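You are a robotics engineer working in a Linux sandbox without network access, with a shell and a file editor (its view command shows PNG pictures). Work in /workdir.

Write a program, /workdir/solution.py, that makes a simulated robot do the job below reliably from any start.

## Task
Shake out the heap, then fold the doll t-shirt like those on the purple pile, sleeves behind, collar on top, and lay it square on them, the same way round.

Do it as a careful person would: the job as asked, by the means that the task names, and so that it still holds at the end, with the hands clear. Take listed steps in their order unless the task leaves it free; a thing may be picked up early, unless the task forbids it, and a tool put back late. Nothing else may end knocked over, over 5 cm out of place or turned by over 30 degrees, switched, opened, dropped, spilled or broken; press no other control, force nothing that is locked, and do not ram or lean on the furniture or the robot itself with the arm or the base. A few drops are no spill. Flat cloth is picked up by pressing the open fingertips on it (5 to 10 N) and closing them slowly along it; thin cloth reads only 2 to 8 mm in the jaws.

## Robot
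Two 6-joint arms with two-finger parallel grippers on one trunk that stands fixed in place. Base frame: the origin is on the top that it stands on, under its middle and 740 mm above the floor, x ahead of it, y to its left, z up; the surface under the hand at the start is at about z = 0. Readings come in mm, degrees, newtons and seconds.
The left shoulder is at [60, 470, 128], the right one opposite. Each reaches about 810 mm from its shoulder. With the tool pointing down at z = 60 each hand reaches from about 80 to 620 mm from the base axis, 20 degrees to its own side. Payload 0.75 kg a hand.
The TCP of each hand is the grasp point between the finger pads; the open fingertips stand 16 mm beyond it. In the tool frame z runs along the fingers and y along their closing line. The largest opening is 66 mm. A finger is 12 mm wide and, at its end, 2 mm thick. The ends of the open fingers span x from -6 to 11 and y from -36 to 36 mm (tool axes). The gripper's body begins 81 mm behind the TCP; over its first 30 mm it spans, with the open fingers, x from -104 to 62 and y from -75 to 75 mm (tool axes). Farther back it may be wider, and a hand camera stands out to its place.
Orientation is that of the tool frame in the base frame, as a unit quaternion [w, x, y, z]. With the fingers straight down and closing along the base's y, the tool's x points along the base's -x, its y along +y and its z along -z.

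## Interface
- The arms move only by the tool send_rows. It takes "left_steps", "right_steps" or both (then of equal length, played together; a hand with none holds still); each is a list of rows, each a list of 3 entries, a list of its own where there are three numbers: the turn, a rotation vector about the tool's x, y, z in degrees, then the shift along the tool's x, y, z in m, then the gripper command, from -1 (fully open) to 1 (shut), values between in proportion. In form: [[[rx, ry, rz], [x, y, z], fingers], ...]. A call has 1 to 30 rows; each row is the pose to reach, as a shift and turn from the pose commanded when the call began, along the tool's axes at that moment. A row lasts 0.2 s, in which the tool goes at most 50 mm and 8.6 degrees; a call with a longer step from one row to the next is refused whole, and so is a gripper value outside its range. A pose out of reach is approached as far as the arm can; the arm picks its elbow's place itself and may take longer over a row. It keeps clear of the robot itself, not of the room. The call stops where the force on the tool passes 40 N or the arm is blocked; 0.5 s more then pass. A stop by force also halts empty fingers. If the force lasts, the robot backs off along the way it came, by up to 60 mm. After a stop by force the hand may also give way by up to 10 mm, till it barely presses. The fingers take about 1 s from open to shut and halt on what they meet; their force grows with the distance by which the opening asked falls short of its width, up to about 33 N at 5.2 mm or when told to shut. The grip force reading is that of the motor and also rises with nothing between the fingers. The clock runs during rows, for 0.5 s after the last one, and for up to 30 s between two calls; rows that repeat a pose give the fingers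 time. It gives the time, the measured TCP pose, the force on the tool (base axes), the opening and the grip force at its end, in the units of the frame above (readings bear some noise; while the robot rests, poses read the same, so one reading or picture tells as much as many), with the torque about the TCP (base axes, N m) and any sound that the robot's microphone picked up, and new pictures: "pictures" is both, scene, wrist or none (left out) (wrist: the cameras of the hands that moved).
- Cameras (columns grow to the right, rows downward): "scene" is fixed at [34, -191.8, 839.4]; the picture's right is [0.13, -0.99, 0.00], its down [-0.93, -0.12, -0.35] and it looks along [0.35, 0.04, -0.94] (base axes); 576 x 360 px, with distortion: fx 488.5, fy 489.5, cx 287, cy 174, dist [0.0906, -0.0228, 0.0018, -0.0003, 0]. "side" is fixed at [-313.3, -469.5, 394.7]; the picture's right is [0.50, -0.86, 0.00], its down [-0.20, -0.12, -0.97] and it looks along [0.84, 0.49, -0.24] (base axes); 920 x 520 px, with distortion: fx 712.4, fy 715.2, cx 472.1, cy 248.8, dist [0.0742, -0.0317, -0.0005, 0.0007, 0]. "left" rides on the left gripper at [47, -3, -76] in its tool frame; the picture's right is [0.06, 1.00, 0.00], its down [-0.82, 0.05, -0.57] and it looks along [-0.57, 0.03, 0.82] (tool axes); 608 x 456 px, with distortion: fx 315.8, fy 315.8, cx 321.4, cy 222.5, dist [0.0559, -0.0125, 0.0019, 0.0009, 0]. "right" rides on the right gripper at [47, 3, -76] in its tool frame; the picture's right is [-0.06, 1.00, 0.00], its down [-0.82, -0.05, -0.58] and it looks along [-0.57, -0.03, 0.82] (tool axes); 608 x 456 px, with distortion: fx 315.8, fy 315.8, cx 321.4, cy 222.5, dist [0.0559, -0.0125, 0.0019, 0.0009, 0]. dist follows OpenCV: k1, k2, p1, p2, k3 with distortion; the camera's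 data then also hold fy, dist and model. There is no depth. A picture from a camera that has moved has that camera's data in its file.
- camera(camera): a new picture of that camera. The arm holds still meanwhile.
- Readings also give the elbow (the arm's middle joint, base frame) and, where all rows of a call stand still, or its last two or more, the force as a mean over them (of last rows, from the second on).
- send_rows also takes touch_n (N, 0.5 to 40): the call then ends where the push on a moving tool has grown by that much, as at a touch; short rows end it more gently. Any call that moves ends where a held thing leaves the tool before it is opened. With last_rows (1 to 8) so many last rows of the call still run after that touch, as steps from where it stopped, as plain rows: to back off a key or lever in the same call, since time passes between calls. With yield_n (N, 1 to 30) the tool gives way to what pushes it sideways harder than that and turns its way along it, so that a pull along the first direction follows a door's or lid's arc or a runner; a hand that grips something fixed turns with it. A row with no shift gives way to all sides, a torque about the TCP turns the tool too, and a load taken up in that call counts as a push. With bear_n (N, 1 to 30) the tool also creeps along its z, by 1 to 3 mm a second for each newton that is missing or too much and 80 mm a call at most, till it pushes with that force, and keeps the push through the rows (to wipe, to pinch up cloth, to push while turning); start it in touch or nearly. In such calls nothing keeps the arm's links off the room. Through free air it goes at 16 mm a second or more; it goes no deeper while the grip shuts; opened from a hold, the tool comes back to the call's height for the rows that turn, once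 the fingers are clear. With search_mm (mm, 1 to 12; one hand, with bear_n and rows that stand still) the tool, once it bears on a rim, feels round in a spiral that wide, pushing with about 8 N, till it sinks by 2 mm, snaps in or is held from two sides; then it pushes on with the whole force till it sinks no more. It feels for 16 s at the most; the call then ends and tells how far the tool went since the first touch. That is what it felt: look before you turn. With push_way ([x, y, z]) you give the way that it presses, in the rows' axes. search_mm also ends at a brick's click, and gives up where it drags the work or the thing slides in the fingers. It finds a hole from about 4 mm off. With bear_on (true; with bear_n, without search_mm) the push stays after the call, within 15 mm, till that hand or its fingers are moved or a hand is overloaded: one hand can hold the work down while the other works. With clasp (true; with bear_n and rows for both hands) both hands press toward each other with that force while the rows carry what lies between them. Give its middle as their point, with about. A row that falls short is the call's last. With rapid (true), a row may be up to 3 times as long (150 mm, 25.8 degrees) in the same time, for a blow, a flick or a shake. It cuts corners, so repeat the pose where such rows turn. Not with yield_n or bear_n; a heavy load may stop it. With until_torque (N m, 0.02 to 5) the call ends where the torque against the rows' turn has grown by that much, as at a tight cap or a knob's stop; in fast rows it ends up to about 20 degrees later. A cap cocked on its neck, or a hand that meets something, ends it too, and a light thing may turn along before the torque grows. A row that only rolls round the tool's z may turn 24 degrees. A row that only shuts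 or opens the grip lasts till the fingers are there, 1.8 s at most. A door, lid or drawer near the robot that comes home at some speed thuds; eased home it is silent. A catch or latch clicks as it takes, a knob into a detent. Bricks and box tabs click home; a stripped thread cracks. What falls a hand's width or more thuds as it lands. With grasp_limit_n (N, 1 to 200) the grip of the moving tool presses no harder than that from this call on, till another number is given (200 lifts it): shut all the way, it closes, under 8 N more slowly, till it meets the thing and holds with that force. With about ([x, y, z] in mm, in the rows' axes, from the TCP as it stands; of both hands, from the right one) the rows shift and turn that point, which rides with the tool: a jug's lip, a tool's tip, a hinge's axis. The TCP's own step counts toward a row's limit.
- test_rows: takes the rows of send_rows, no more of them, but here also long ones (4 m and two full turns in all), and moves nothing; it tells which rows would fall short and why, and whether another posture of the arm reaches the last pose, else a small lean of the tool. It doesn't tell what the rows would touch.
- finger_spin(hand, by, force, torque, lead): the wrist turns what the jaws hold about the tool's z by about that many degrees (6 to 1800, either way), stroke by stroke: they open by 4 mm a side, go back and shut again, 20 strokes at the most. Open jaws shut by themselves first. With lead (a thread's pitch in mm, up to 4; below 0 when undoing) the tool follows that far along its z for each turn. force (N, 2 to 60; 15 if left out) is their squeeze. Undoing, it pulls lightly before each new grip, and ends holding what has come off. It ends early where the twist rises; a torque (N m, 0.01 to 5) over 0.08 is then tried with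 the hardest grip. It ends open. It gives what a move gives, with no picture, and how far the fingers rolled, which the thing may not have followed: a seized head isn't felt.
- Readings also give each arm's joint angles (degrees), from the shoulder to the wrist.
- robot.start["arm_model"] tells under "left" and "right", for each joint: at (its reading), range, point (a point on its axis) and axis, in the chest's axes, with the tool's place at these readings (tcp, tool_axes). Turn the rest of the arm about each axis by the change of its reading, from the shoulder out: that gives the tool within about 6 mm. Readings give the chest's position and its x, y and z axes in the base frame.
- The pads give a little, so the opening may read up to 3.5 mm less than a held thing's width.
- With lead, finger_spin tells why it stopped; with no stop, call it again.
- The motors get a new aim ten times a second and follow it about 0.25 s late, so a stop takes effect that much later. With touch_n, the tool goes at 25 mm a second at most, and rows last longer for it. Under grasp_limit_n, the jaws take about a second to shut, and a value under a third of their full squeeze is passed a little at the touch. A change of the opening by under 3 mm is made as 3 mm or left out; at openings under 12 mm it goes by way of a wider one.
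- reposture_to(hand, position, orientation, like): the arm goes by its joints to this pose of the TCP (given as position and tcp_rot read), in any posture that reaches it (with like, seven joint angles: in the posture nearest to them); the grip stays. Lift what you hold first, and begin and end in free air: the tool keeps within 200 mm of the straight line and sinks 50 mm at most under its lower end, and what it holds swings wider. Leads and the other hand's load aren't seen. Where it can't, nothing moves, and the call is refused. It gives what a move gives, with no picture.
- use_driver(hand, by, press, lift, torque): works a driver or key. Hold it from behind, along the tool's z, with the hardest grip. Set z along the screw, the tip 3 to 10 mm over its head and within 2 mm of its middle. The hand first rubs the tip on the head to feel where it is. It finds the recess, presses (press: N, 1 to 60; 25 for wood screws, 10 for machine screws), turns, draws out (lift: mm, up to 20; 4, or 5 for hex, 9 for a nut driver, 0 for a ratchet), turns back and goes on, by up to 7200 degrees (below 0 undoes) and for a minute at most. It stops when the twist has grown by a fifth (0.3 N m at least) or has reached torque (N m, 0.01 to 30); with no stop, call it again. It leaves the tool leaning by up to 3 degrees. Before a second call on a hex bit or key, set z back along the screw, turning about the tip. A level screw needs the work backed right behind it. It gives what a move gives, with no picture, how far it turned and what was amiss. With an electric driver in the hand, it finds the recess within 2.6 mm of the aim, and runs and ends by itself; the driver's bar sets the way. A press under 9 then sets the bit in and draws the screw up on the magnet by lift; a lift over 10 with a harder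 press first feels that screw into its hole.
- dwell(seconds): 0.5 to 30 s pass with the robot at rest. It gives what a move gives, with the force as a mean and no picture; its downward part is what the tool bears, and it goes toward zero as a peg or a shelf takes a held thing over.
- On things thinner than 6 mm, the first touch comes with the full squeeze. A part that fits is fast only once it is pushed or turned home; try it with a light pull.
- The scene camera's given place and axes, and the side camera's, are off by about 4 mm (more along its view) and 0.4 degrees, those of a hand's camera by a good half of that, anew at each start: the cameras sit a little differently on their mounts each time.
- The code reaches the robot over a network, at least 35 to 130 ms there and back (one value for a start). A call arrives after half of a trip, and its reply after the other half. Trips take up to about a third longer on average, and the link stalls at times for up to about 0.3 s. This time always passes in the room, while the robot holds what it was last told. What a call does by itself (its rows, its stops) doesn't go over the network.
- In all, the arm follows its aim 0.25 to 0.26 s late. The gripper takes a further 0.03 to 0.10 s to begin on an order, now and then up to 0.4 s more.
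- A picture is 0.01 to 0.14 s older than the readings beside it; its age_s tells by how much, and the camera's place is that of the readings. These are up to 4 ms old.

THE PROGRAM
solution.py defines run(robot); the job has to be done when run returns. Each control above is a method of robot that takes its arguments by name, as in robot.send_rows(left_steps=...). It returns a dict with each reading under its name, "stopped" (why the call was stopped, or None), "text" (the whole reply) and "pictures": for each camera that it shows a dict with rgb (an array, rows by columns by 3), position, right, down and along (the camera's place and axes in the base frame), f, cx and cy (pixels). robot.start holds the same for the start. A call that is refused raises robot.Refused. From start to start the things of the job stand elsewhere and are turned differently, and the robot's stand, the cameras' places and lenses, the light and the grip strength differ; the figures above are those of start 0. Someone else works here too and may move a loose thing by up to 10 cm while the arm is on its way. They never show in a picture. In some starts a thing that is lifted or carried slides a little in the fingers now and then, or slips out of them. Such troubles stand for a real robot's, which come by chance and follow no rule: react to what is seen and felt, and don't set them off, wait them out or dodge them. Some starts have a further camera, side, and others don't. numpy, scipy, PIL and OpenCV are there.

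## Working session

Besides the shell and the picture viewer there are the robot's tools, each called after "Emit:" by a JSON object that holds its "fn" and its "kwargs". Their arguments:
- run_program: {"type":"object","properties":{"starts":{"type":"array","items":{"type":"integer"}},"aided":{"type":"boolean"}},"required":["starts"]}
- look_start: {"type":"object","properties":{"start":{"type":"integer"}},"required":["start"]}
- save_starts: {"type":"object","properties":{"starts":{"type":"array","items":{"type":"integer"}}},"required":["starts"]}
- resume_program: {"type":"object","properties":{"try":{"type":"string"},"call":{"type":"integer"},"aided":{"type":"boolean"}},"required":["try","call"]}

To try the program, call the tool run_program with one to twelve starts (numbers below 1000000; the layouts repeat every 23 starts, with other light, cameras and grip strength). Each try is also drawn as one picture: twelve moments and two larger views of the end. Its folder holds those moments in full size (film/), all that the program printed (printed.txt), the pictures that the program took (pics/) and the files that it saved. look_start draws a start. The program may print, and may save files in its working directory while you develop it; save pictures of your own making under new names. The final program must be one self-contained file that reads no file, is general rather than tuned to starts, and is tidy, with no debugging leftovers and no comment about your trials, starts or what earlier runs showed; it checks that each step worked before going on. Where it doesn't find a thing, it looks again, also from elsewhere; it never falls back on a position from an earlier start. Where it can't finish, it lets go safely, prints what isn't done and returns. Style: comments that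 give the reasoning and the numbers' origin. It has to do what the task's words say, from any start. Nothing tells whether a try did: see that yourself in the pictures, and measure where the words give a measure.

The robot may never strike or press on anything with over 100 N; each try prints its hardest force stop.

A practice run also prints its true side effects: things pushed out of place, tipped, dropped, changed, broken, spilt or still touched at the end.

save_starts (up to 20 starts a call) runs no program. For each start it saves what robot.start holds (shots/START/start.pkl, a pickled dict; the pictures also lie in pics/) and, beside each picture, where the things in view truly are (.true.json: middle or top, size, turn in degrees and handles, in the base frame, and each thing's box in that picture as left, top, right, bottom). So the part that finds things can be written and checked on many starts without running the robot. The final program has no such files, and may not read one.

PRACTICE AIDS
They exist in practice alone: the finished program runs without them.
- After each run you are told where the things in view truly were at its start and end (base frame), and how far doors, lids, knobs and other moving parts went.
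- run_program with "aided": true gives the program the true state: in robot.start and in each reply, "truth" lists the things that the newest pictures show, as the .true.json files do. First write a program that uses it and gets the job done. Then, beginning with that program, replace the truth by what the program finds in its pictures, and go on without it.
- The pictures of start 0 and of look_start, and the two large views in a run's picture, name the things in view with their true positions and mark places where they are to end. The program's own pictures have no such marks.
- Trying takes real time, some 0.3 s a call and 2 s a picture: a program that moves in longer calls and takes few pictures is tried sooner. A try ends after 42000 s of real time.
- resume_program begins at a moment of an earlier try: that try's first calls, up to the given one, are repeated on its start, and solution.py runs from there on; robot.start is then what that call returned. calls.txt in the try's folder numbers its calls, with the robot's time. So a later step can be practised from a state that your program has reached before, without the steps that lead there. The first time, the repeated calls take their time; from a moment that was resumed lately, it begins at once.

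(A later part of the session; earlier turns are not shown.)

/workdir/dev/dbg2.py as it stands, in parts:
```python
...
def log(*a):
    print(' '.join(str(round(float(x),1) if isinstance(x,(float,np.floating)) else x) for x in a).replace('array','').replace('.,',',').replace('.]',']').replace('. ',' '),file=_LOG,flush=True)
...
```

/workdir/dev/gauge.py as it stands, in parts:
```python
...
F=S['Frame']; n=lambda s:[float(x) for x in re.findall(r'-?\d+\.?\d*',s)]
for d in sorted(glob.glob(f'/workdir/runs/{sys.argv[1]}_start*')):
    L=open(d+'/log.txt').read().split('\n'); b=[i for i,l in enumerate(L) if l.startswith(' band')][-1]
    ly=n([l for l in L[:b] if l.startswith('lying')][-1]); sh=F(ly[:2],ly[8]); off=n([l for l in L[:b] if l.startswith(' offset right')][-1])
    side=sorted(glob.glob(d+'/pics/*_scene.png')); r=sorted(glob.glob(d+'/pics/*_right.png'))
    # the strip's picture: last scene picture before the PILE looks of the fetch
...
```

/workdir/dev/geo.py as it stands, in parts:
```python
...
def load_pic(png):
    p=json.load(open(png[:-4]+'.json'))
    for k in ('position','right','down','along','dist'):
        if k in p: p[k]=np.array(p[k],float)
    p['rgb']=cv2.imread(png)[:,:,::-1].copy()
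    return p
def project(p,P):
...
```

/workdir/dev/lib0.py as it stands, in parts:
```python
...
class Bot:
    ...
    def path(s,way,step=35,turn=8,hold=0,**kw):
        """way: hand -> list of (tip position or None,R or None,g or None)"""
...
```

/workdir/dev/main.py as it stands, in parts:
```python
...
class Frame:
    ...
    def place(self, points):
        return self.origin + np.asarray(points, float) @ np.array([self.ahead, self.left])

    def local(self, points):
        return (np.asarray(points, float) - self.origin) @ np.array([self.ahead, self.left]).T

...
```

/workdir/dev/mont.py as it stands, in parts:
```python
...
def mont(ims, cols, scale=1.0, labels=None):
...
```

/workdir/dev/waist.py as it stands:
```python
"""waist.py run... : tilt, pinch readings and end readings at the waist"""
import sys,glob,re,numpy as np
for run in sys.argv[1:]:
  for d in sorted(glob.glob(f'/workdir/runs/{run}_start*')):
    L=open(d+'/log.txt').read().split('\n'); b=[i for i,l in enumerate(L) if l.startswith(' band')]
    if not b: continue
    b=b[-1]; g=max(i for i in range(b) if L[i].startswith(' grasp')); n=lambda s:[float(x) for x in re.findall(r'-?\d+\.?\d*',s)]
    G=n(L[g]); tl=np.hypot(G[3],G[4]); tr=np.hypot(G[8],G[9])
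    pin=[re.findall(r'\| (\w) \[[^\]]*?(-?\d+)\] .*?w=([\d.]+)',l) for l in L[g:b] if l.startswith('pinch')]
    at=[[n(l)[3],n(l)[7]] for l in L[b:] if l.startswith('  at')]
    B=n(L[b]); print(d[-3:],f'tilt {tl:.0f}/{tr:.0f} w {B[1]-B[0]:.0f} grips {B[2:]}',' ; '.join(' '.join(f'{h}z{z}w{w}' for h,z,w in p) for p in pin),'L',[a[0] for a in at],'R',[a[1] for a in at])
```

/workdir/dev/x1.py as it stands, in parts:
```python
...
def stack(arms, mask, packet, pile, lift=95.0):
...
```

Emit:
{"fn": "run_program", "kwargs": {"starts": [102,104,107,126,127,133,135,142,145,149,150,151], "aided": true}}

```text
start 102: the program ran to its end; ended at 256 s after 146 calls; force stops 0; side effects: none; picture: runs/038_start102/film.png
truly, at the start (base frame, mm): purple doll t-shirt middle [326.0, -125.0, 21.0], its own corners (two of the hem, then the upper outer ends) [[254.0, -195.0, 2.0], [306.0, -188.0, 21.0], [407.0, -218.0, 3.0], [302.0, -28.0, 1.0]], the middle of its top edge [407.0, -167.0, 8.0], 27% lying open; folded doll t-shirt middle [377.0, -479.0, 30.0], turned -112.0 degrees; folded doll t-shirt middle [385.0, -483.0, 10.0], turned -115.0 degrees; scrap tray middle [235.0, 200.0, 11.0], turned -86.0 degrees
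truly, at the end (base frame, mm): purple doll t-shirt middle [377.0, -482.0, 51.0], its own corners (two of the hem, then the upper outer ends) [[465.0, -425.0, 54.0], [438.0, -518.0, 50.0], [421.0, -479.0, 45.0], [396.0, -525.0, 57.0]], the middle of its top edge [458.0, -530.0, 42.0], 32% lying open; scrap tray middle [235.0, 200.0, 11.0], turned -86.0 degrees; leaflet middle [589.0, 335.0, 133.0], turned -90.0 degrees; folded doll t-shirt middle [384.0, -474.0, 30.0], turned -107.0 degrees; folded doll t-shirt middle [384.0, -481.0, 10.0], turned -110.0 degrees

start 104: the program ran to its end; ended at 242 s after 129 calls; force stops 0; side effects: none; picture: runs/038_start104/film.png
truly, at the start (base frame, mm): purple doll t-shirt middle [354.0, -100.0, 21.0], its own corners (two of the hem, then the upper outer ends) [[279.0, -167.0, 2.0], [331.0, -162.0, 21.0], [431.0, -196.0, 3.0], [334.0, -3.0, 1.0]], the middle of its top edge [434.0, -145.0, 8.0], 27% lying open; blue eye middle [314.0, 353.0, 64.0], turned -90.0 degrees; blue eye middle [314.0, 317.0, 64.0], turned -90.0 degrees; folded doll t-shirt middle [346.0, -471.0, 30.0], turned -79.0 degrees; folded doll t-shirt middle [355.0, -459.0, 10.0], turned -81.0 degrees; leaflet middle [589.0, 335.0, 133.0], turned -90.0 degrees; scrap tray middle [235.0, 200.0, 11.0], turned -86.0 degrees
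truly, at the end (base frame, mm): purple doll t-shirt middle [327.0, -468.0, 52.0], its own corners (two of the hem, then the upper outer ends) [[379.0, -398.0, 47.0], [404.0, -487.0, 48.0], [362.0, -439.0, 45.0], [359.0, -496.0, 52.0]], the middle of its top edge [420.0, -453.0, 42.0], 29% lying open; blue eye middle [314.0, 353.0, 64.0], turned -90.0 degrees; blue eye middle [314.0, 317.0, 64.0], turned -90.0 degrees; scrap tray middle [235.0, 200.0, 11.0], turned -86.0 degrees; leaflet middle [589.0, 335.0, 133.0], turned -90.0 degrees; folded doll t-shirt middle [341.0, -468.0, 30.0], turned -82.0 degrees; folded doll t-shirt middle [347.0, -454.0, 10.0], turned -80.0 degrees

start 107: the program ran to its end; ended at 232 s after 123 calls; force stops 0; side effects: none; picture: runs/038_start107/film.png
truly, at the start (base frame, mm): purple doll t-shirt middle [316.0, -135.0, 21.0], its own corners (two of the hem, then the upper outer ends) [[288.0, -232.0, 2.0], [329.0, -199.0, 21.0], [432.0, -175.0, 3.0], [247.0, -63.0, 1.0]], the middle of its top edge [407.0, -131.0, 8.0], 27% lying open; folded doll t-shirt middle [336.0, -401.0, 30.0], turned -84.0 degrees; blue eye middle [314.0, 353.0, 64.0], turned -90.0 degrees; folded doll t-shirt middle [346.0, -393.0, 10.0], turned -86.0 degrees; blue eye middle [314.0, 317.0, 64.0], turned -90.0 degrees; leaflet middle [589.0, 335.0, 133.0], turned -90.0 degrees; scrap tray middle [235.0, 200.0, 11.0], turned -86.0 degrees
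truly, at the end (base frame, mm): purple doll t-shirt middle [332.0, -404.0, 52.0], its own corners (two of the hem, then the upper outer ends) [[387.0, -334.0, 46.0], [390.0, -396.0, 48.0], [374.0, -405.0, 48.0], [368.0, -415.0, 54.0]], the middle of its top edge [427.0, -387.0, 40.0], 30% lying open; blue eye middle [314.0, 317.0, 64.0], turned -90.0 degrees; scrap tray middle [235.0, 200.0, 11.0], turned -86.0 degrees; leaflet middle [589.0, 335.0, 133.0], turned -90.0 degrees; folded doll t-shirt middle [332.0, -395.0, 30.0], turned -76.0 degrees; folded doll t-shirt middle [342.0, -389.0, 10.0], turned -78.0 degrees

start 126: the program ran to its end; ended at 247 s after 132 calls; force stops 0; side effects: none; picture: runs/038_start126/film.png
truly, at the start (base frame, mm): purple doll t-shirt middle [390.0, -195.0, 21.0], its own corners (two of the hem, then the upper outer ends) [[303.0, -243.0, 2.0], [355.0, -250.0, 21.0], [445.0, -305.0, 3.0], [393.0, -95.0, 1.0]], the middle of its top edge [459.0, -256.0, 8.0], 26% lying open; folded doll t-shirt middle [390.0, -464.0, 30.0], turned -111.0 degrees; folded doll t-shirt middle [398.0, -469.0, 10.0], turned -114.0 degrees; scrap tray middle [285.0, 200.0, 11.0], turned -86.0 degrees
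truly, at the end (base frame, mm): purple doll t-shirt middle [383.0, -475.0, 52.0], its own corners (two of the hem, then the upper outer ends) [[453.0, -448.0, 49.0], [423.0, -550.0, 48.0], [433.0, -457.0, 47.0], [445.0, -425.0, 52.0]], the middle of its top edge [472.0, -518.0, 42.0], 31% lying open; blue eye middle [364.0, 353.0, 64.0], turned -90.0 degrees; blue eye middle [364.0, 317.0, 64.0], turned -90.0 degrees; scrap tray middle [285.0, 200.0, 11.0], turned -86.0 degrees; folded doll t-shirt middle [393.0, -474.0, 30.0], turned -110.0 degrees; folded doll t-shirt middle [390.0, -482.0, 10.0], turned -110.0 degrees; leaflet middle [639.0, 335.0, 133.0], turned -90.0 degrees

start 127: the program ran to its end; ended at 245 s after 125 calls; force stops 0; side effects: none; picture: runs/038_start127/film.png
truly, at the start (base frame, mm): purple doll t-shirt middle [354.0, -100.0, 21.0], its own corners (two of the hem, then the upper outer ends) [[279.0, -167.0, 2.0], [331.0, -162.0, 21.0], [431.0, -196.0, 3.0], [334.0, -3.0, 1.0]], the middle of its top edge [434.0, -145.0, 8.0], 27% lying open; folded doll t-shirt middle [346.0, -471.0, 30.0], turned -79.0 degrees; folded doll t-shirt middle [355.0, -459.0, 10.0], turned -81.0 degrees; scrap tray middle [235.0, 200.0, 11.0], turned -86.0 degrees
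truly, at the end (base frame, mm): purple doll t-shirt middle [338.0, -473.0, 53.0], its own corners (two of the hem, then the upper outer ends) [[399.0, -428.0, 50.0], [403.0, -514.0, 50.0], [375.0, -454.0, 47.0], [389.0, -495.0, 51.0]], the middle of its top edge [428.0, -450.0, 43.0], 28% lying open; scrap tray middle [235.0, 200.0, 11.0], turned -86.0 degrees; leaflet middle [589.0, 335.0, 133.0], turned -90.0 degrees; folded doll t-shirt middle [343.0, -465.0, 30.0], turned -84.0 degrees; folded doll t-shirt middle [358.0, -458.0, 10.0], turned -84.0 degrees

start 133: the program ran to its end; ended at 237 s after 121 calls; force stops 0; side effects: none; picture: runs/038_start133/film.png
truly, at the start (base frame, mm): purple doll t-shirt middle [368.0, -197.0, 21.0], its own corners (two of the hem, then the upper outer ends) [[308.0, -277.0, 2.0], [358.0, -261.0, 21.0], [463.0, -275.0, 3.0], [329.0, -105.0, 1.0]], the middle of its top edge [455.0, -224.0, 8.0], 26% lying open; folded doll t-shirt middle [418.0, -426.0, 30.0], turned -80.0 degrees; scrap tray middle [235.0, 200.0, 11.0], turned -86.0 degrees; folded doll t-shirt middle [427.0, -415.0, 10.0], turned -83.0 degrees
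truly, at the end (base frame, mm): purple doll t-shirt middle [402.0, -429.0, 51.0], its own corners (two of the hem, then the upper outer ends) [[429.0, -354.0, 47.0], [468.0, -424.0, 48.0], [461.0, -419.0, 48.0], [457.0, -430.0, 60.0]], the middle of its top edge [495.0, -403.0, 50.0], 33% lying open; scrap tray middle [235.0, 200.0, 11.0], turned -86.0 degrees; leaflet middle [589.0, 335.0, 133.0], turned -90.0 degrees; folded doll t-shirt middle [418.0, -423.0, 30.0], turned -76.0 degrees; folded doll t-shirt middle [420.0, -412.0, 10.0], turned -73.0 degrees

start 135: the program ran to its end; ended at 238 s after 136 calls; force stops 0; side effects: none; picture: runs/038_start135/film.png
truly, at the start (base frame, mm): purple doll t-shirt middle [371.0, -115.0, 21.0], its own corners (two of the hem, then the upper outer ends) [[328.0, -205.0, 2.0], [374.0, -180.0, 21.0], [479.0, -174.0, 3.0], [316.0, -32.0, 1.0]], the middle of its top edge [462.0, -126.0, 8.0], 27% lying open; blue eye middle [314.0, 353.0, 64.0], turned -90.0 degrees; folded doll t-shirt middle [371.0, -375.0, 30.0], turned -110.0 degrees; blue eye middle [314.0, 317.0, 64.0], turned -90.0 degrees; folded doll t-shirt middle [379.0, -380.0, 10.0], turned -113.0 degrees; leaflet middle [589.0, 335.0, 133.0], turned -90.0 degrees; scrap tray middle [235.0, 200.0, 11.0], turned -86.0 degrees
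truly, at the end (base frame, mm): purple doll t-shirt middle [350.0, -366.0, 52.0], its own corners (two of the hem, then the upper outer ends) [[430.0, -358.0, 50.0], [393.0, -422.0, 50.0], [404.0, -380.0, 46.0], [359.0, -403.0, 53.0]], the middle of its top edge [434.0, -403.0, 42.0], 30% lying open; blue eye middle [314.0, 353.0, 64.0], turned -90.0 degrees; blue eye middle [314.0, 317.0, 64.0], turned -90.0 degrees; scrap tray middle [235.0, 200.0, 11.0], turned -86.0 degrees; leaflet middle [589.0, 335.0, 133.0], turned -90.0 degrees; folded doll t-shirt middle [363.0, -368.0, 30.0], turned -116.0 degrees; folded doll t-shirt middle [358.0, -371.0, 10.0], turned -116.0 degrees

start 142: the program ran to its end; ended at 239 s after 128 calls; force stops 0; side effects: none; picture: runs/038_start142/film.png
truly, at the start (base frame, mm): purple doll t-shirt middle [297.0, -161.0, 21.0], its own corners (two of the hem, then the upper outer ends) [[255.0, -252.0, 2.0], [301.0, -226.0, 21.0], [406.0, -218.0, 3.0], [240.0, -79.0, 1.0]], the middle of its top edge [388.0, -170.0, 8.0], 26% lying open; blue eye middle [314.0, 353.0, 64.0], turned -90.0 degrees; folded doll t-shirt middle [339.0, -481.0, 30.0], turned -104.0 degrees; blue eye middle [314.0, 317.0, 64.0], turned -90.0 degrees; folded doll t-shirt middle [348.0, -487.0, 10.0], turned -107.0 degrees; leaflet middle [589.0, 335.0, 133.0], turned -90.0 degrees; scrap tray middle [235.0, 200.0, 11.0], turned -86.0 degrees
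truly, at the end (base frame, mm): purple doll t-shirt middle [342.0, -480.0, 52.0], its own corners (two of the hem, then the upper outer ends) [[419.0, -446.0, 50.0], [394.0, -528.0, 49.0], [399.0, -492.0, 47.0], [376.0, -474.0, 47.0]], the middle of its top edge [433.0, -496.0, 43.0], 32% lying open; blue eye middle [314.0, 353.0, 64.0], turned -90.0 degrees; blue eye middle [314.0, 317.0, 64.0], turned -90.0 degrees; scrap tray middle [235.0, 200.0, 11.0], turned -86.0 degrees; leaflet middle [589.0, 335.0, 133.0], turned -90.0 degrees; folded doll t-shirt middle [352.0, -481.0, 30.0], turned -105.0 degrees; folded doll t-shirt middle [358.0, -487.0, 10.0], turned -104.0 degrees

start 145: the program ran to its end; ended at 237 s after 124 calls; force stops 0; side effects: none; picture: runs/038_start145/film.png
truly, at the start (base frame, mm): purple doll t-shirt middle [397.0, -196.0, 21.0], its own corners (two of the hem, then the upper outer ends) [[328.0, -270.0, 2.0], [380.0, -260.0, 21.0], [482.0, -285.0, 3.0], [368.0, -101.0, 1.0]], the middle of its top edge [480.0, -234.0, 8.0], 26% lying open; scrap tray middle [235.0, 200.0, 11.0], turned -86.0 degrees; blue eye middle [314.0, 317.0, 64.0], turned -90.0 degrees; folded doll t-shirt middle [437.0, -415.0, 30.0], turned -52.0 degrees; folded doll t-shirt middle [439.0, -409.0, 10.0], turned -54.0 degrees
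truly, at the end (base frame, mm): purple doll t-shirt middle [417.0, -419.0, 52.0], its own corners (two of the hem, then the upper outer ends) [[436.0, -352.0, 48.0], [487.0, -400.0, 47.0], [432.0, -358.0, 49.0], [467.0, -417.0, 53.0]], the middle of its top edge [495.0, -362.0, 42.0], 29% lying open; blue eye middle [314.0, 317.0, 64.0], turned -90.0 degrees; scrap tray middle [235.0, 200.0, 11.0], turned -86.0 degrees; leaflet middle [589.0, 335.0, 133.0], turned -90.0 degrees; folded doll t-shirt middle [434.0, -410.0, 30.0], turned -53.0 degrees; folded doll t-shirt middle [440.0, -398.0, 10.0], turned -52.0 degrees

start 149: the program ran to its end; ended at 247 s after 132 calls; force stops 0; side effects: none; picture: runs/038_start149/film.png
truly, at the start (base frame, mm): purple doll t-shirt middle [390.0, -195.0, 21.0], its own corners (two of the hem, then the upper outer ends) [[303.0, -243.0, 2.0], [355.0, -249.0, 21.0], [445.0, -305.0, 3.0], [393.0, -95.0, 1.0]], the middle of its top edge [459.0, -256.0, 8.0], 26% lying open; scrap tray middle [285.0, 200.0, 11.0], turned -86.0 degrees; blue eye middle [364.0, 317.0, 64.0], turned -90.0 degrees; folded doll t-shirt middle [390.0, -464.0, 30.0], turned -111.0 degrees; blue eye middle [364.0, 353.0, 64.0], turned -90.0 degrees; folded doll t-shirt middle [399.0, -469.0, 10.0], turned -114.0 degrees
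truly, at the end (base frame, mm): purple doll t-shirt middle [373.0, -451.0, 54.0], its own corners (two of the hem, then the upper outer ends) [[454.0, -446.0, 46.0], [417.0, -494.0, 51.0], [389.0, -502.0, 48.0], [409.0, -474.0, 47.0]], the middle of its top edge [456.0, -486.0, 44.0], 29% lying open; blue eye middle [364.0, 353.0, 64.0], turned -90.0 degrees; blue eye middle [364.0, 317.0, 64.0], turned -90.0 degrees; scrap tray middle [285.0, 200.0, 11.0], turned -86.0 degrees; folded doll t-shirt middle [381.0, -450.0, 30.0], turned -113.0 degrees; folded doll t-shirt middle [379.0, -457.0, 10.0], turned -113.0 degrees; leaflet middle [639.0, 335.0, 133.0], turned -90.0 degrees

start 150: the program ran to its end; ended at 249 s after 124 calls; force stops 0; side effects: none; picture: runs/038_start150/film.png
truly, at the start (base frame, mm): purple doll t-shirt middle [354.0, -100.0, 21.0], its own corners (two of the hem, then the upper outer ends) [[279.0, -167.0, 2.0], [331.0, -162.0, 21.0], [431.0, -196.0, 3.0], [334.0, -3.0, 1.0]], the middle of its top edge [434.0, -145.0, 8.0], 27% lying open; blue eye middle [314.0, 353.0, 64.0], turned -90.0 degrees; folded doll t-shirt middle [346.0, -471.0, 30.0], turned -79.0 degrees; folded doll t-shirt middle [355.0, -459.0, 10.0], turned -81.0 degrees; blue eye middle [314.0, 317.0, 64.0], turned -90.0 degrees; leaflet middle [589.0, 335.0, 133.0], turned -90.0 degrees; scrap tray middle [235.0, 200.0, 11.0], turned -86.0 degrees
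truly, at the end (base frame, mm): purple doll t-shirt middle [321.0, -467.0, 52.0], its own corners (two of the hem, then the upper outer ends) [[375.0, -394.0, 47.0], [394.0, -490.0, 47.0], [367.0, -424.0, 46.0], [367.0, -487.0, 53.0]], the middle of its top edge [414.0, -461.0, 46.0], 29% lying open; blue eye middle [314.0, 353.0, 64.0], turned -90.0 degrees; blue eye middle [314.0, 317.0, 64.0], turned -90.0 degrees; scrap tray middle [235.0, 200.0, 11.0], turned -86.0 degrees; leaflet middle [589.0, 335.0, 133.0], turned -90.0 degrees; folded doll t-shirt middle [334.0, -469.0, 30.0], turned -81.0 degrees; folded doll t-shirt middle [345.0, -453.0, 10.0], turned -80.0 degrees

start 151: the program ran to its end; ended at 209 s after 115 calls; force stops 0; side effects: none; picture: runs/038_start151/film.png
truly, at the start (base frame, mm): purple doll t-shirt middle [307.0, -136.0, 21.0], its own corners (two of the hem, then the upper outer ends) [[258.0, -223.0, 2.0], [306.0, -201.0, 21.0], [411.0, -202.0, 3.0], [257.0, -50.0, 1.0]], the middle of its top edge [397.0, -153.0, 8.0], 26% lying open; scrap tray middle [235.0, 200.0, 11.0], turned -86.0 degrees; blue eye middle [314.0, 317.0, 64.0], turned -90.0 degrees; folded doll t-shirt middle [430.0, -455.0, 30.0], turned -65.0 degrees; folded doll t-shirt middle [436.0, -443.0, 10.0], turned -67.0 degrees
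truly, at the end (base frame, mm): purple doll t-shirt middle [413.0, -458.0, 53.0], its own corners (two of the hem, then the upper outer ends) [[449.0, -396.0, 43.0], [474.0, -470.0, 49.0], [455.0, -459.0, 63.0], [459.0, -434.0, 46.0]], the middle of its top edge [499.0, -424.0, 23.0], 30% lying open; blue eye middle [314.0, 317.0, 64.0], turned -90.0 degrees; scrap tray middle [235.0, 200.0, 11.0], turned -86.0 degrees; leaflet middle [589.0, 335.0, 133.0], turned -90.0 degrees; folded doll t-shirt middle [405.0, -457.0, 30.0], turned -65.0 degrees; folded doll t-shirt middle [428.0, -440.0, 10.0], turned -65.0 degrees
```

```bash
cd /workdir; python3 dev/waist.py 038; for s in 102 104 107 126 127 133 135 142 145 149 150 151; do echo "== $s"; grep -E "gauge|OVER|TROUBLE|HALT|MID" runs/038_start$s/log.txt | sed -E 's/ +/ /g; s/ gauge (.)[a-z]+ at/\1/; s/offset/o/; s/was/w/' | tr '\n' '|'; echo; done
```

```text
102 tilt 30/25 w 138 grips [9.0, 29.0, 6.0, -45.0, 1.1] lz6w7.6 rz13w7.8 L [7.6, 7.6, 7.6, 7.6, 7.8] R [7.6, 7.6, 7.6, 7.6, 7.8]
104 tilt 30/20 w 147 grips [-4.0, 39.0, 5.0, -44.0, 5.1] lz9w7.0 rz-1w6.8 L [6.8, 6.8, 6.8, 6.8, 6.8] R [4.0, 4.0, 4.0, 4.0, 4.0]
107 tilt 30/20 w 141 grips [-3.0, 37.0, 6.0, -43.0, 0.4] lz15w6.7 rz6w6.2 L [6.5, 6.5, 6.5, 6.5, 6.5] R [6.0, 6.0, 6.0, 6.0, 6.0]
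126 tilt 30/25 w 133 grips [4.0, 27.0, 3.0, -44.0, -4.4] lz7w7.3 rz13w7.3 L [6.9, 6.9, 6.9, 7.3, 7.3] R [6.9, 6.9, 6.9, 7.3, 7.6]
127 tilt 30/25 w 139 grips [-6.0, 34.0, 3.0, -37.0, 0.7] lz9w4.9 rz-2w5.8 ; lz9w7.8 L [7.2, 7.2, 7.2, 7.2, 7.2] R [5.5, 5.5, 5.5, 5.5, 5.5]
133 tilt 30/20 w 146 grips [-3.0, 39.0, 0.0, -48.0, 5.8] lz3w4.9 rz7w5.7 ; lz3w6.5 L [6.1, 6.1, 6.1, 6.1, 6.1] R [5.3, 5.3, 5.3, 5.3, 5.3]
135 tilt 30/20 w 145 grips [3.0, 33.0, 4.0, -44.0, -4.8] lz6w7.8 rz2w7.7 L [7.3, 7.3, 7.3, 7.5, 7.5] R [7.3, 7.3, 7.3, 7.3, 7.5]
142 tilt 30/20 w 150 grips [-8.0, 39.0, 4.0, -50.0, -3.8] lz7w6.8 rz7w6.8 L [6.6, 6.6, 6.6, 6.6, 6.6] R [6.6, 6.6, 6.6, 6.6, 6.6]
145 tilt 30/25 w 128 grips [-5.0, 24.0, 4.0, -37.0, -0.1] lz3w5.3 rz4w7.4 L [5.3, 5.3, 5.3, 5.3, 5.3] R [6.8, 6.8, 6.8, 6.8, 6.8]
149 tilt 30/25 w 134 grips [4.0, 30.0, 0.0, -46.0, -4.6] lz7w6.9 rz13w8.3 L [6.7, 6.7, 6.9, 6.9, 6.9] R [7.8, 7.8, 7.8, 7.8, 8.1]
150 tilt 30/21 w 140 grips [-8.0, 40.0, 6.0, -47.0, 0.4] lz8w7.3 rz-2w7.6 L [6.9, 6.9, 6.9, 6.9, 6.9] R [6.9, 6.9, 6.9, 6.9, 6.9]
151 tilt 30/20 w 146 grips [0.0, 44.0, 3.0, -48.0, 1.0] lz12w6.5 rz0w7.3 L [4.4, 4.4, 4.4, 4.4, 4.4] R [6.5, 6.5, 6.8, 6.8, 6.8]
== 102
l [10 38] o [-12 3] w [ 0 -4] 7.7|r [ -2 -46] o [ 2 -10] w [ 1 -7] 13.5|l [ 2 38] o [-14 7] w [-12 3] 8.2|r [ 3 -47] o [ -1 -11] w [ 2 -10] 13.3|MID [-1 -2 -3] 2.2|OVER -1.8|
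== 104
l [-6 53] o [ 6 -2] w [0 0] 10.2|r [ 2 -56] o [-1 1] w [ 2 -1] 6.4|l [-1 44] o [ 7 -3] w [ 6 -2] 10.4|r [ 1 -52] o [-0 2] w [-1 1] 9.5|MID [-1 -1 -1] 2.5|OVER 14.4|OVER 11.8|
== 107
l [-3 42] o [-3 2] w [-8 -2] 16.2|r [ 5 -50] o [-6 12] w [-1 14] 8.1|l [-1 43] o [-3 2] w [-3 2] 16.0|r [ 1 -48] o [-6 11] w [-6 12] 7.0|MID [ 1 -2 -1] 2.9|OVER -16.3|OVER -7.1|
== 126
l [ 8 41] o [-6 4] w [ 2 -1] 8.2|r [ -1 -44] o [ 1 -2] w [1 2] 13.5|l [-1 38] o [-4 4] w [-6 4] 8.1|r [ 0 -44] o [ 3 -2] w [ 1 -2] 13.4|MID [-1 -5 -2] 2.9|OVER -16.2|OVER -13.4|
== 127
l [-0 46] o [-1 2] w [-1 3] 9.8|r [ 5 -53] o [-11 1] w [-7 -1] 6.7|l [-1 44] o [-1 0] w [-1 2] 9.9|r [ -2 -48] o [-11 1] w [-11 1] 9.6|MID [-5 -1 0] 2.1|OVER 14.5|OVER -5.6|
== 133
l [-1 48] o [6 8] w [3 7] 6.3|r [ -4 -54] o [ 7 -11] w [ 4 -11] 8.3|MID [-0 -1 0] 2.3|OVER 1.2|
== 135
l [13 42] o [-11 10] w [1 2] 7.0|r [ 4 -53] o [-12 7] w [-10 7] 6.6|l [-1 41] o [-12 14] w [-11 10] 8.1|r [ 0 -51] o [-14 7] w [-12 7] 9.2|l [ 2 44] o [-12 15] w [-12 14] 8.1|r [ 0 -51] o [-14 8] w [-14 7] 10.4|MID [-3 -6 -5] 3.2|OVER -5.4|
== 142
l [-5 48] o [ 9 10] w [3 7] 8.3|r [ 0 -53] o [1 4] w [3 5] 7.2|MID [-1 -2 -2] 2.1|OVER 2.6|
== 145
l [ 9 33] o [-7 15] w [2 4] 8.0|r [ 3 -47] o [-11 -5] w [-10 -2] 6.6|l [-1 37] o [-7 17] w [-7 15] 7.2|r [ 1 -45] o [-13 -6] w [-11 -5] 9.7|MID [-9 -5 -2] 3.0|OVER 7.9|OVER 6.7|
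== 149
l [ 2 40] o [-7 5] w [-4 -0] 8.2|r [ -2 -49] o [1 8] w [-3 8] 13.6|MID [-0 -3 -2] 2.1|OVER 2.4|
== 150
l [-3 46] o [10 -3] w [ 5 -3] 9.5|r [ 2 -52] o [-1 -3] w [ 3 -4] 7.9|MID [-5 -2 4] 2.5|OVER 9.4|OVER 8.6|
== 151
l [-2 41] o [-5 8] w [-7 -0] 13.2|r [ 5 -51] o [-9 7] w [-3 6] 6.0|l [-1 48] o [-4 6] w [-5 8] 12.0|r [ -0 -55] o [-8 7] w [-9 7] 9.5|MID [-7 -3 0] 2.0|OVER -5.0|
```

```bash
cd /workdir && python3 dev/topv.py 038 102,104,107,126,127,133,135,142,145,149,150,151 1.0 6 both
```

```text
(no output)
```

View /workdir/view/a.png

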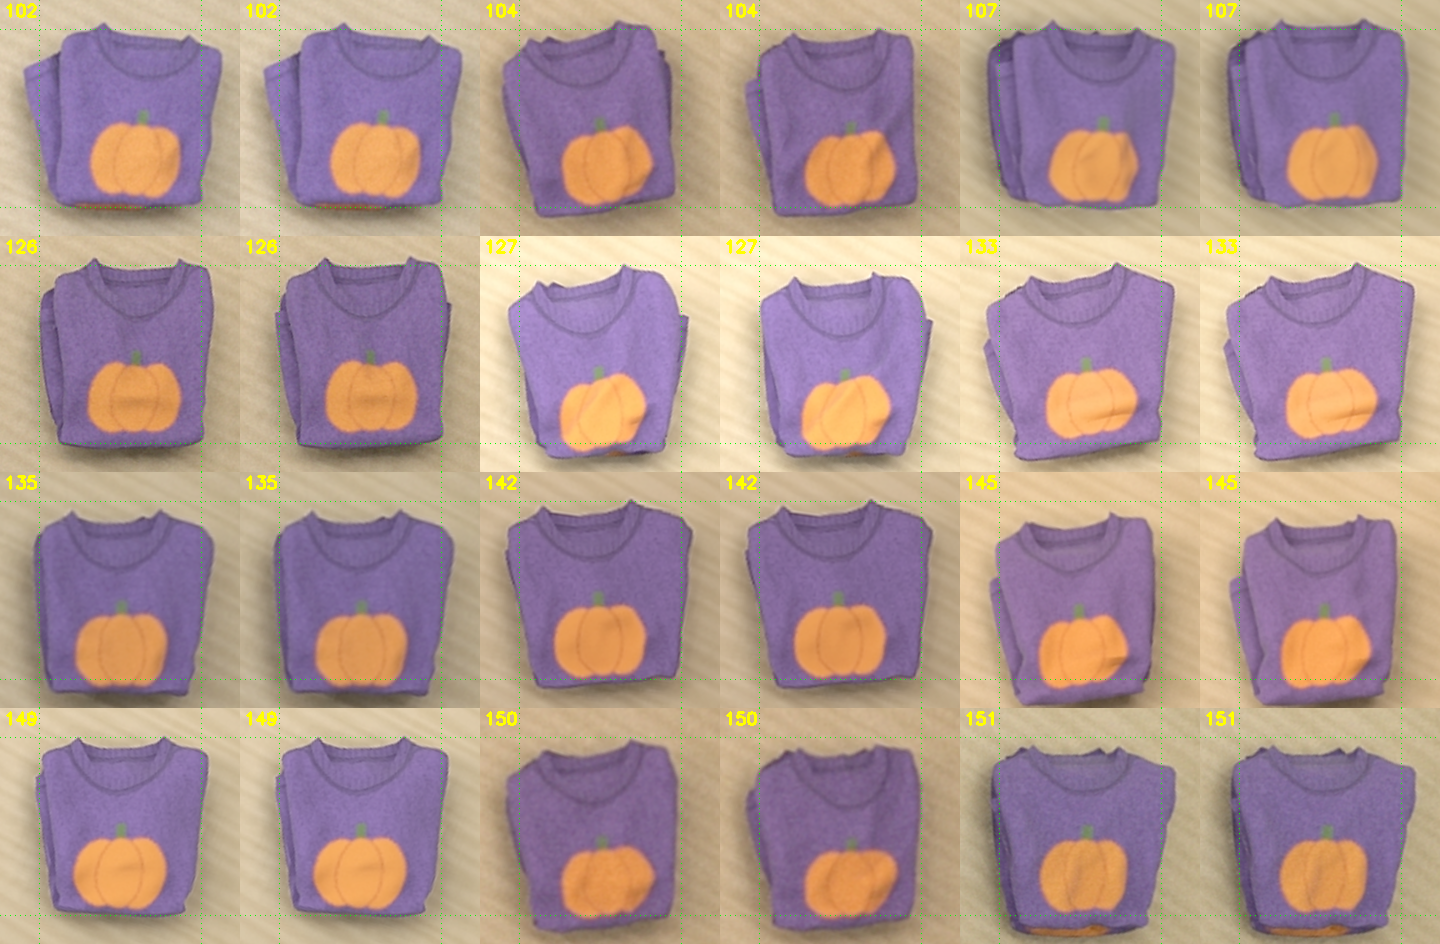

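```bash
cd /workdir && cat dev/tops.py | head -30; python3 dev/tops.py 038 102,104,107,126,127,133,135,142,145,149,150,151 | cut -c1-190; grep END runs/038_start102/log.txt
```

```text
import sys,re,numpy as np
run=sys.argv[1]
def U(a): return np.array([np.cos(np.radians(a)),np.sin(np.radians(a))])
nums=lambda l:[float(x) for x in re.findall(r'-?\d+\.?\d*',l)]
for s in sys.argv[2].split(','):
    L=open(f'/workdir/runs/{run}_start{s}/log.txt').read().split('\n')
    print('==',s,*[l for l in L if l.startswith(('VAR','TROUBLE','HALT'))], 'w',[re.findall(r'w=([\d.]+)',l) for l in L if l.startswith('dragged')])
    k=[i for i,l in enumerate(L) if l.startswith('MID')]
    if not k: continue
    k=k[-1]; j=max(i for i in range(k) if L[i].startswith('PILE')); p=nums(L[j]); r=nums(L[k+1]) if 'true rel' in L[k+1] else nums(L[j+1])
    a=p[2]; o=np.array(p[:2])+r[0]*U(a)+r[1]*U(a+90); a+=r[2]; f=lambda q:((np.array(q)[:,:2]-o)@np.array([U(a),U(a+90)]).T).round().astype(int).tolist()
    print('  ',L[k],'rel',r)
    for l in L[k:]:
        if l.startswith('TOP'): print('  ',re.sub(' +',' ',l),end=' ')
        if l.startswith(('slid','down')): print('      ',l[:4],l.split('|')[1].split('w=')[0])
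        if l.startswith(('LAID','END')):
            if "{'name'" in l:
                t=eval(l[l.index('{'):]); print(str([sorted(f(t['corners']),key=lambda q:(q[0]>0,q[1])),f(t['own_corners'])[:2],f([t['neck']]),t['top_z']]).replace(' ',''))
            else:
                c=eval(l[l.index('corners')+8:l.index(' oc')]); oc=eval(l[l.index(' oc')+4:l.index(' neck')])
                print('  ',l[:4],str([sorted([q[:2] for q in c],key=lambda q:(q[0]>0,q[1])),[q[:2] for q in oc[:2]]]).replace(' ',''),l[l.index('neck'):l.index(' centre')].replace(' ',''),l[l.index('top'):][:7],re.sub(' +',' ',l[l.index('lower'):l.index('corners')]))
== 102 w [['7.8', '7.8']]
   MID [-1 -2 -3] 2.2 rel [-4.0, -4.0, 1.0, 9.0, -8.0, 0.0]
   TOP [ 92 -33 -8] 2.9 [-87 -99] [91 95] [[[-81,-80],[-82,60],[69,-106],[56,94]],[[64,68],[65,-26]],[[88,-32]],71.0]
   END  [[[-82,-80],[-78,64],[69,-105],[52,92]],[[63,71],[65,-26]]] neck[[87,-32,42]] top 71. lower [([ 2, -7, -3])] 
== 104 w [['6.8', '4.0']]
   MID [-1 -1 -1] 2.5 rel [2.0, -3.0, -1.0, 8.0, -6.0, -1.0]
   TOP [90 20 11] 2.0 [-96 -72] [95 94] [[[-74,-71],[-94,63],[95,-44],[56,97]],[[46,70],[64,-20]],[[81,22]],75.0]
       slid  r [ 277 -183   49] e=[-4 10  7] 
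   TOP [89 4 5] 1.8 [-95 -74] [90 92] [[[-80,-73],[-93,65],[89,-58],[64,83]],[[47,65],[62,-27]],[[82,8]],73.0]
       slid  r [ 280 -183   48] e=[-1  9  7] 
   TOP [88 1 4] 2.2 [-95 -75] [86 91] [[[-82,-73],[-94,66],[86,-64],[60,80]],[[47,64],[61,-28]],[[80,2]],74.0]
   END  [[[-83,-73],[-97,65],[86,-62],[65,79]],[[47,64],[60,-28]]] neck[[80,4,42]] top 73. lower [([ 8, 13, 2])] 
== 107 w [['6.5', '6.0']]
   MID [ 1 -2 -1] 2.9 rel [-6.0, 7.0, 2.0, 3.0, 5.0, 0.0]
   TOP [ 92 -23 -5] 3.2 [-89 -90] [91 84] [[[-86,-71],[-73,58],[71,-100],[86,58]],[[69,40],[55,-18]],[[86,-25]],79.0]
       slid  r [ 261 -177   48] e=[ 6 -4  7] 
   TOP [96 -6 1] 3.3 [-87 -84] [94 84] [[[-81,-76],[-76,58],[81,-89],[83,66]],[[68,47],[56,-14]],[[94,-15]],73.0]
       slid  r [ 257 -175   49] e=[ 2 -2  7] 
   TOP [96 -6 1] 3.4 [-87 -83] [94 84] [[[-81,-76],[-78,56],[82,-88],[82,67]],[[68,47],[56,-13]],[[95,-14]],72.0]
   END  [[[-82,-75],[-76,59],[82,-89],[82,66]],[[68,46],[56,-15]]] neck[[94,-15,40]] top 72. lower [([11, 3, -2])] 
== 126 w [['7.3', '7.6']]
   MID [-1 -5 -2] 2.9 rel [2.0, 1.0, 1.0, 9.0, -3.0, 0.0]
   TOP [ 94 -19 -2] 2.0 [-93 -91] [91 80] [[[-87,-79],[-85,63],[78,-89],[78,61]],[[51,41],[53,-64]],[[87,-22]],73.0]
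       slid  r [ 274 -174   52] e=[ 4 -5  7] 
   TOP [ 94 -14 -1] 1.8 [-94 -89] [92 82] [[[-85,-78],[-88,63],[80,-86],[77,67]],[[50,45],[54,-62]],[[88,-16]],73.0]
       slid  r [ 274 -173   52] e=[ 4 -4  7] 
   TOP [ 95 -10 0] 1.8 [-94 -88] [93 84] [[[-84,-76],[-88,63],[82,-81],[76,70]],[[49,46],[55,-60]],[[90,-13]],73.0]
   END  [[[-83,-80],[-91,62],[82,-83],[75,69]],[[47,45],[54,-61]]] neck[[89,-14,42]] top 73. lower [([-0, -9, 0])] 
== 127 w [['7.2', '5.5']]
   MID [-5 -1  0] 2.1 rel [-5.0, -4.0, 1.0, 3.0, -3.0, 1.0]
   TOP [80 23 11] 3.1 [-96 -85] [89 92] [[[-90,-62],[-98,53],[80,-58],[52,92]],[[53,32],[48,-50]],[[77,15]],75.0]
       slid  r [ 257 -188   48] e=[-3 10  7] 
   TOP [81 7 5] 2.5 [-96 -89] [81 79] [[[-93,-63],[-97,54],[71,-71],[58,80]],[[54,28],[43,-57]],[[78,2]],76.0]
   END  [[[-82,-68],[-92,48],[82,-68],[61,82]],[[60,31],[55,-55]]] neck[[86,6,43]] top 75. lower [([16, 5, 0])] 
== 133 w [['6.1', '5.3']]
   MID [-0 -1  0] 2.3 rel [5.0, -2.0, 1.0, 10.0, -3.0, 2.0]
   TOP [82 14 10] 1.8 [-103 -93] [86 95] [[[-89,-78],[-104,61],[69,-99],[51,92]],[[29,67],[50,-14]],[[78,1]],73.0]
   END  [[[-90,-79],[-101,69],[70,-97],[51,89]],[[27,64],[48,-13]]] neck[[80,1,50]] top 73. lower [([ 5, 10, 3])] 
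== 135 w [['7.5', '7.5']]
   MID [-3 -6 -5] 3.2 rel [-5.0, 4.0, 1.0, 4.0, 1.0, 2.0]
   TOP [80 5 2] 2.2 [-101 -90] [77 81] [[[-103,-64],[-98,65],[53,-97],[65,74]],[[51,38],[45,-36]],[[73,-2]],69.0]
   END  [[[-83,-72],[-93,65],[61,-96],[70,75]],[[56,38],[51,-35]]] neck[[79,0,42]] top 70. lower [([-3, -5, 0])] 
== 142 w [['6.6', '6.6']]
   MID [-1 -2 -2] 2.1 rel [2.0, 3.0, 1.0, 10.0, 3.0, 1.0]
   TOP [87 13 5] 1.6 [-96 -88] [85 93] [[[-85,-73],[-94,64],[63,-95],[63,92]],[[54,57],[53,-33]],[[80,9]],69.0]
   END  [[[-87,-72],[-94,65],[72,-85],[70,82]],[[56,51],[53,-35]]] neck[[82,6,43]] top 71. lower [([ 7, -4, 1])] 
== 145 w [['5.3', '6.8']]
   MID [-9 -5 -2] 3.0 rel [-11.0, -4.0, 4.0, 1.0, -4.0, 2.0]
   TOP [80 5 3] 2.3 [-102 -73] [79 89] [[[-98,-58],[-105,65],[70,-68],[59,80]],[[35,43],[45,-24]],[[73,3]],75.0]
       slid  r [ 259 -188   47] e=[-3  7  7] 
   TOP [81 3 3] 2.2 [-103 -75] [78 89] [[[-101,-58],[-105,64],[66,-73],[64,71]],[[35,43],[43,-27]],[[74,-5]],74.0]
   END  [[[-94,-62],[-105,60],[69,-72],[62,77]],[[37,45],[48,-24]]] neck[[78,2,42]] top 73. lower [([12, 6, 1])] 
== 149 w [['6.9', '8.1']]
   MID [-0 -3 -2] 2.1 rel [-6.0, 2.0, 1.0, 1.0, -4.0, 0.0]
   TOP [89 3 1] 2.0 [-89 -85] [86 84] [[[-87,-60],[-80,67],[69,-90],[71,78]],[[66,31],[50,-27]],[[81,-4]],77.0]
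   END  [[[-85,-60],[-80,68],[70,-89],[72,77]],[[66,32],[50,-26]]] neck[[83,-4,44]] top 77. lower [([ 1, -7, 0])] 
== 150 w [['6.9', '6.9']]
   MID [-5 -2  4] 2.5 rel [1.0, -9.0, 4.0, 11.0, -12.0, 1.0]
   TOP [84 8 6] 2.3 [-99 -73] [87 92] [[[-89,-61],[-94,71],[77,-68],[61,88]],[[52,66],[54,-31]],[[78,3]],74.0]
       slid  r [ 278 -195   49] e=[-1  9  7] 
   TOP [84 7 6] 2.5 [-98 -76] [84 92] [[[-90,-62],[-92,71],[70,-72],[60,86]],[[52,65],[54,-33]],[[78,-4]],74.0]
       slid  r [ 277 -196   49] e=[-2  9  7] 
   TOP [84 1 4] 2.8 [-98 -77] [82 92] [[[-91,-61],[-92,72],[70,-73],[63,80]],[[52,66],[54,-33]],[[77,-8]],75.0]
   END  [[[-88,-63],[-93,69],[74,-70],[61,85]],[[52,68],[56,-30]]] neck[[80,-5,46]] top 74. lower [([13, 14, 1])] 
== 151 w [['4.4', '6.8']]
   MID [-7 -3  0] 2.0 rel [-6.0, -1.0, 0.0, 4.0, -4.0, 0.0]
   TOP [89 9 4] 4.0 [-102 -91] [82 84] [[[-92,-59],[-87,62],[66,-93],[73,80]],[[47,40],[40,-38]],[[82,-5]],74.0]
   END  [[[-76,-59],[-69,63],[82,-96],[93,76]],[[66,37],[57,-41]]] neck[[99,-10,23]] top 73. lower [([28, 6, 0])] 
END pile [ 384 -474] -17.0 lower [([ 2, -7, -3])] corners [[-82, -80, 55], [69, -105, 44], [52, 92, 44], [-78, 64, 48]] oc [[63, 71, 54], [65, -26, 50], [37, 6, 45], [26, -45, 57]] neck [[87, -32, 42]] centre [[-4, -10, 51]] top 71.0 {'lies_open': 0.32}
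```

```bash
cd /workdir && cat dev/sides.py; for s in 102 104 107 126 127 133 135 142 145 149 150 151; do echo -n "$s:"; ls runs/038_start$s/pics/*_side.png 2>/dev/null | wc -l; done | tr '\n' ' '
```

```text
"""sides.py run starts idx-list centre radius cols px : crops of side pictures round a point"""
import sys,glob
sys.path.insert(0,'/workdir/dev')
from geo import *; from mont import mont
run=sys.argv[1]; idx=[int(k) for k in sys.argv[3].split(',')]; c=np.array(eval(sys.argv[4]),float); R=float(sys.argv[5]); cols=int(sys.argv[6]); W=int(sys.argv[7])
ims=[];lab=[]
for s in sys.argv[2].split(','):
    fs=sorted(glob.glob(f'/workdir/runs/{run}_start{s}/pics/*_side.png'))
    for k in idx:
        if not -len(fs)<=k<len(fs): ims.append(np.zeros((4,4,3),np.uint8)); lab.append(''); continue
        p=load_pic(fs[k]); u,w=project(p,c); r=R*p['f']/np.linalg.norm(p['position']-c)
        M=np.array([[2*r/W,0,u-r],[0,2*r/W,w-.72*r]])
        im=cv2.warpAffine(p['rgb'],M,(W,int(W*.72)),flags=cv2.INTER_CUBIC|cv2.WARP_INVERSE_MAP)[:,:,::-1]
        ims.append((255*(im/255.)**.7).astype(np.uint8)); lab.append(s+':'+fs[k].split('/')[-1][:3])
cv2.imwrite('/workdir/view/a.png',mont(ims,cols,1,lab))
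102:7 104:9 107:9 126:9 127:8 133:7 135:7 142:7 145:8 149:7 150:9 151:7 
```

```bash
cd /workdir && cat > dev/widths.py <<'E'
"""widths.py run : strip edges along its length at each look with both sides folded; picture in view/a.png"""
import sys,glob,re
sys.path.insert(0,'/workdir/dev')
from geo import *; from mont import mont
from fake import S
F=S['Frame']; n=lambda s:[float(x) for x in re.findall(r'-?\d+\.?\d*',s)]; ims=[];lab=[]
for d in sorted(glob.glob(f'/workdir/runs/{sys.argv[1]}_start*')):
    L=open(d+'/log.txt').read().split('\n'); sc=sorted(glob.glob(d+'/pics/*_scene.png')); out=''
    ks=[i for i,l in enumerate(L) if l.startswith('lying')][-2:]
    for k in ks:
        ly=n(L[k]); sh=F(ly[:2],ly[8]); pic=load_pic(sc[sum(1 for l in L[:k+1] if l.startswith(('LOOK','PILE')))])
        v=S['View'](pic,5.); loc=sh.local(S['GRID']); m=v.cloth&(np.abs(loc[...,1])<125)&(loc[...,0]<20)&(loc[...,0]>-350); e=sh.local(S['outline'](S['blobs'](m,3000)[0]))
        w=[np.ptp(e[np.abs(e[:,0]-a)<6,1])+2 if (np.abs(e[:,0]-a)<6).any() else 0 for a in (-32,-80,-130,-182,-240,-310)]
        oc=[l for l in L[:k] if l.startswith('LOOK')][-1]
        if ' oc ' in oc:
            oc=sh.local(np.array(eval(oc[oc.index('oc')+3:oc.index(' neck')]))[:,:2]).round().astype(int)
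            out+=f' | {np.round(w).astype(int)} hem {oc[:2,1]} slv {oc[2:].tolist()}'
        a,b=np.meshgrid(np.arange(20,-360,-1.2),np.arange(110,-110,-1.2),indexing='ij')
        uv=project(pic,np.dstack([sh.place(np.stack([a,b],-1)),np.full(a.shape,5.)])).astype(np.float32)
        im=cv2.remap(pic['rgb'],uv[...,0],uv[...,1],cv2.INTER_CUBIC)[:,:,::-1]; im=(255*(im/255.)**.7).astype(np.uint8).copy()
        for y in (-75,75): im[::5,int((110-y)/1.2)]=(0,255,0)
        ims.append(im); lab.append(d.split('start')[1])
    print(d.split('start')[1],out)
cv2.imwrite('/workdir/view/a.png',mont(ims,8,1,lab))
E
python3 dev/widths.py 038
```

```text
102  | [151 145 135 136 142 145] hem [ 25 -30] slv [[-92, 40], [-78, -10]] | [152 144 138 139 144 146] hem [ 20 -35] slv [[-84, 44], [-74, -10]]
104  | [148 147 145 148 148 147] hem [ 38 -29] slv [[-84, 11], [-80, -37]] | [147 147 143 149 151 153] hem [ 41 -28] slv [[-85, 16], [-79, -36]]
107  | [151 149 139 139 140 139] hem [26 -6] slv [[-92, -20], [-76, -7]] | [156 153 144 143 143 138] hem [26 -2] slv [[-106, -22], [-86, -7]]
126  | [144 142 134 139 147 152] hem [ 31 -31] slv [[-98, 27], [-93, 63]] | [145 140 133 134 142 150] hem [ 32 -30] slv [[-98, 46], [-93, 76]]
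127  | [152 148 142 142 137 132] hem [18 -2] slv [[-99, 18], [-76, -12]] | [152 147 141 141 137 133] hem [14 -8] slv [[-96, 15], [-71, -16]]
133  | [160 157 151 150 151 149] hem [ 31 -32] slv [[-83, 7], [-75, -28]] | [160 157 149 147 149 151] hem [ 32 -33] slv [[-74, 14], [-65, -21]]
135  | [160 157 151 149 147 143] hem [ 27 -22] slv [[-82, 21], [-93, -23]] | [159 154 148 147 146 143] hem [ 28 -25] slv [[-84, 17], [-97, -24]]
142  | [163 163 156 154 156 156] hem [ 40 -36] slv [[-60, 14], [-86, 21]] | [165 163 153 151 151 152] hem [ 38 -29] slv [[-58, 21], [-84, 28]]
145  | [149 140 128 128 136 138] hem [ 23 -19] slv [[-85, 49], [-78, -16]] | [149 137 127 129 138 141] hem [ 18 -28] slv [[-80, 46], [-76, -20]]
149  | [150 141 134 129 137 145] hem [ 21 -26] slv [[-102, -17], [-81, 10]] | [153 143 135 136 140 143] hem [ 18 -25] slv [[-106, -21], [-83, 9]]
150  | [152 149 142 142 142 142] hem [ 16 -26] slv [[-85, 29], [-79, -38]] | [152 147 142 142 144 143] hem [ 23 -26] slv [[-76, 26], [-70, -43]]
151  | [151 151 145 145 144 142] hem [ 14 -24] slv [[-82, -6], [-77, 18]] | [153 152 145 147 145 142] hem [ 17 -21] slv [[-87, -4], [-80, 20]]
```

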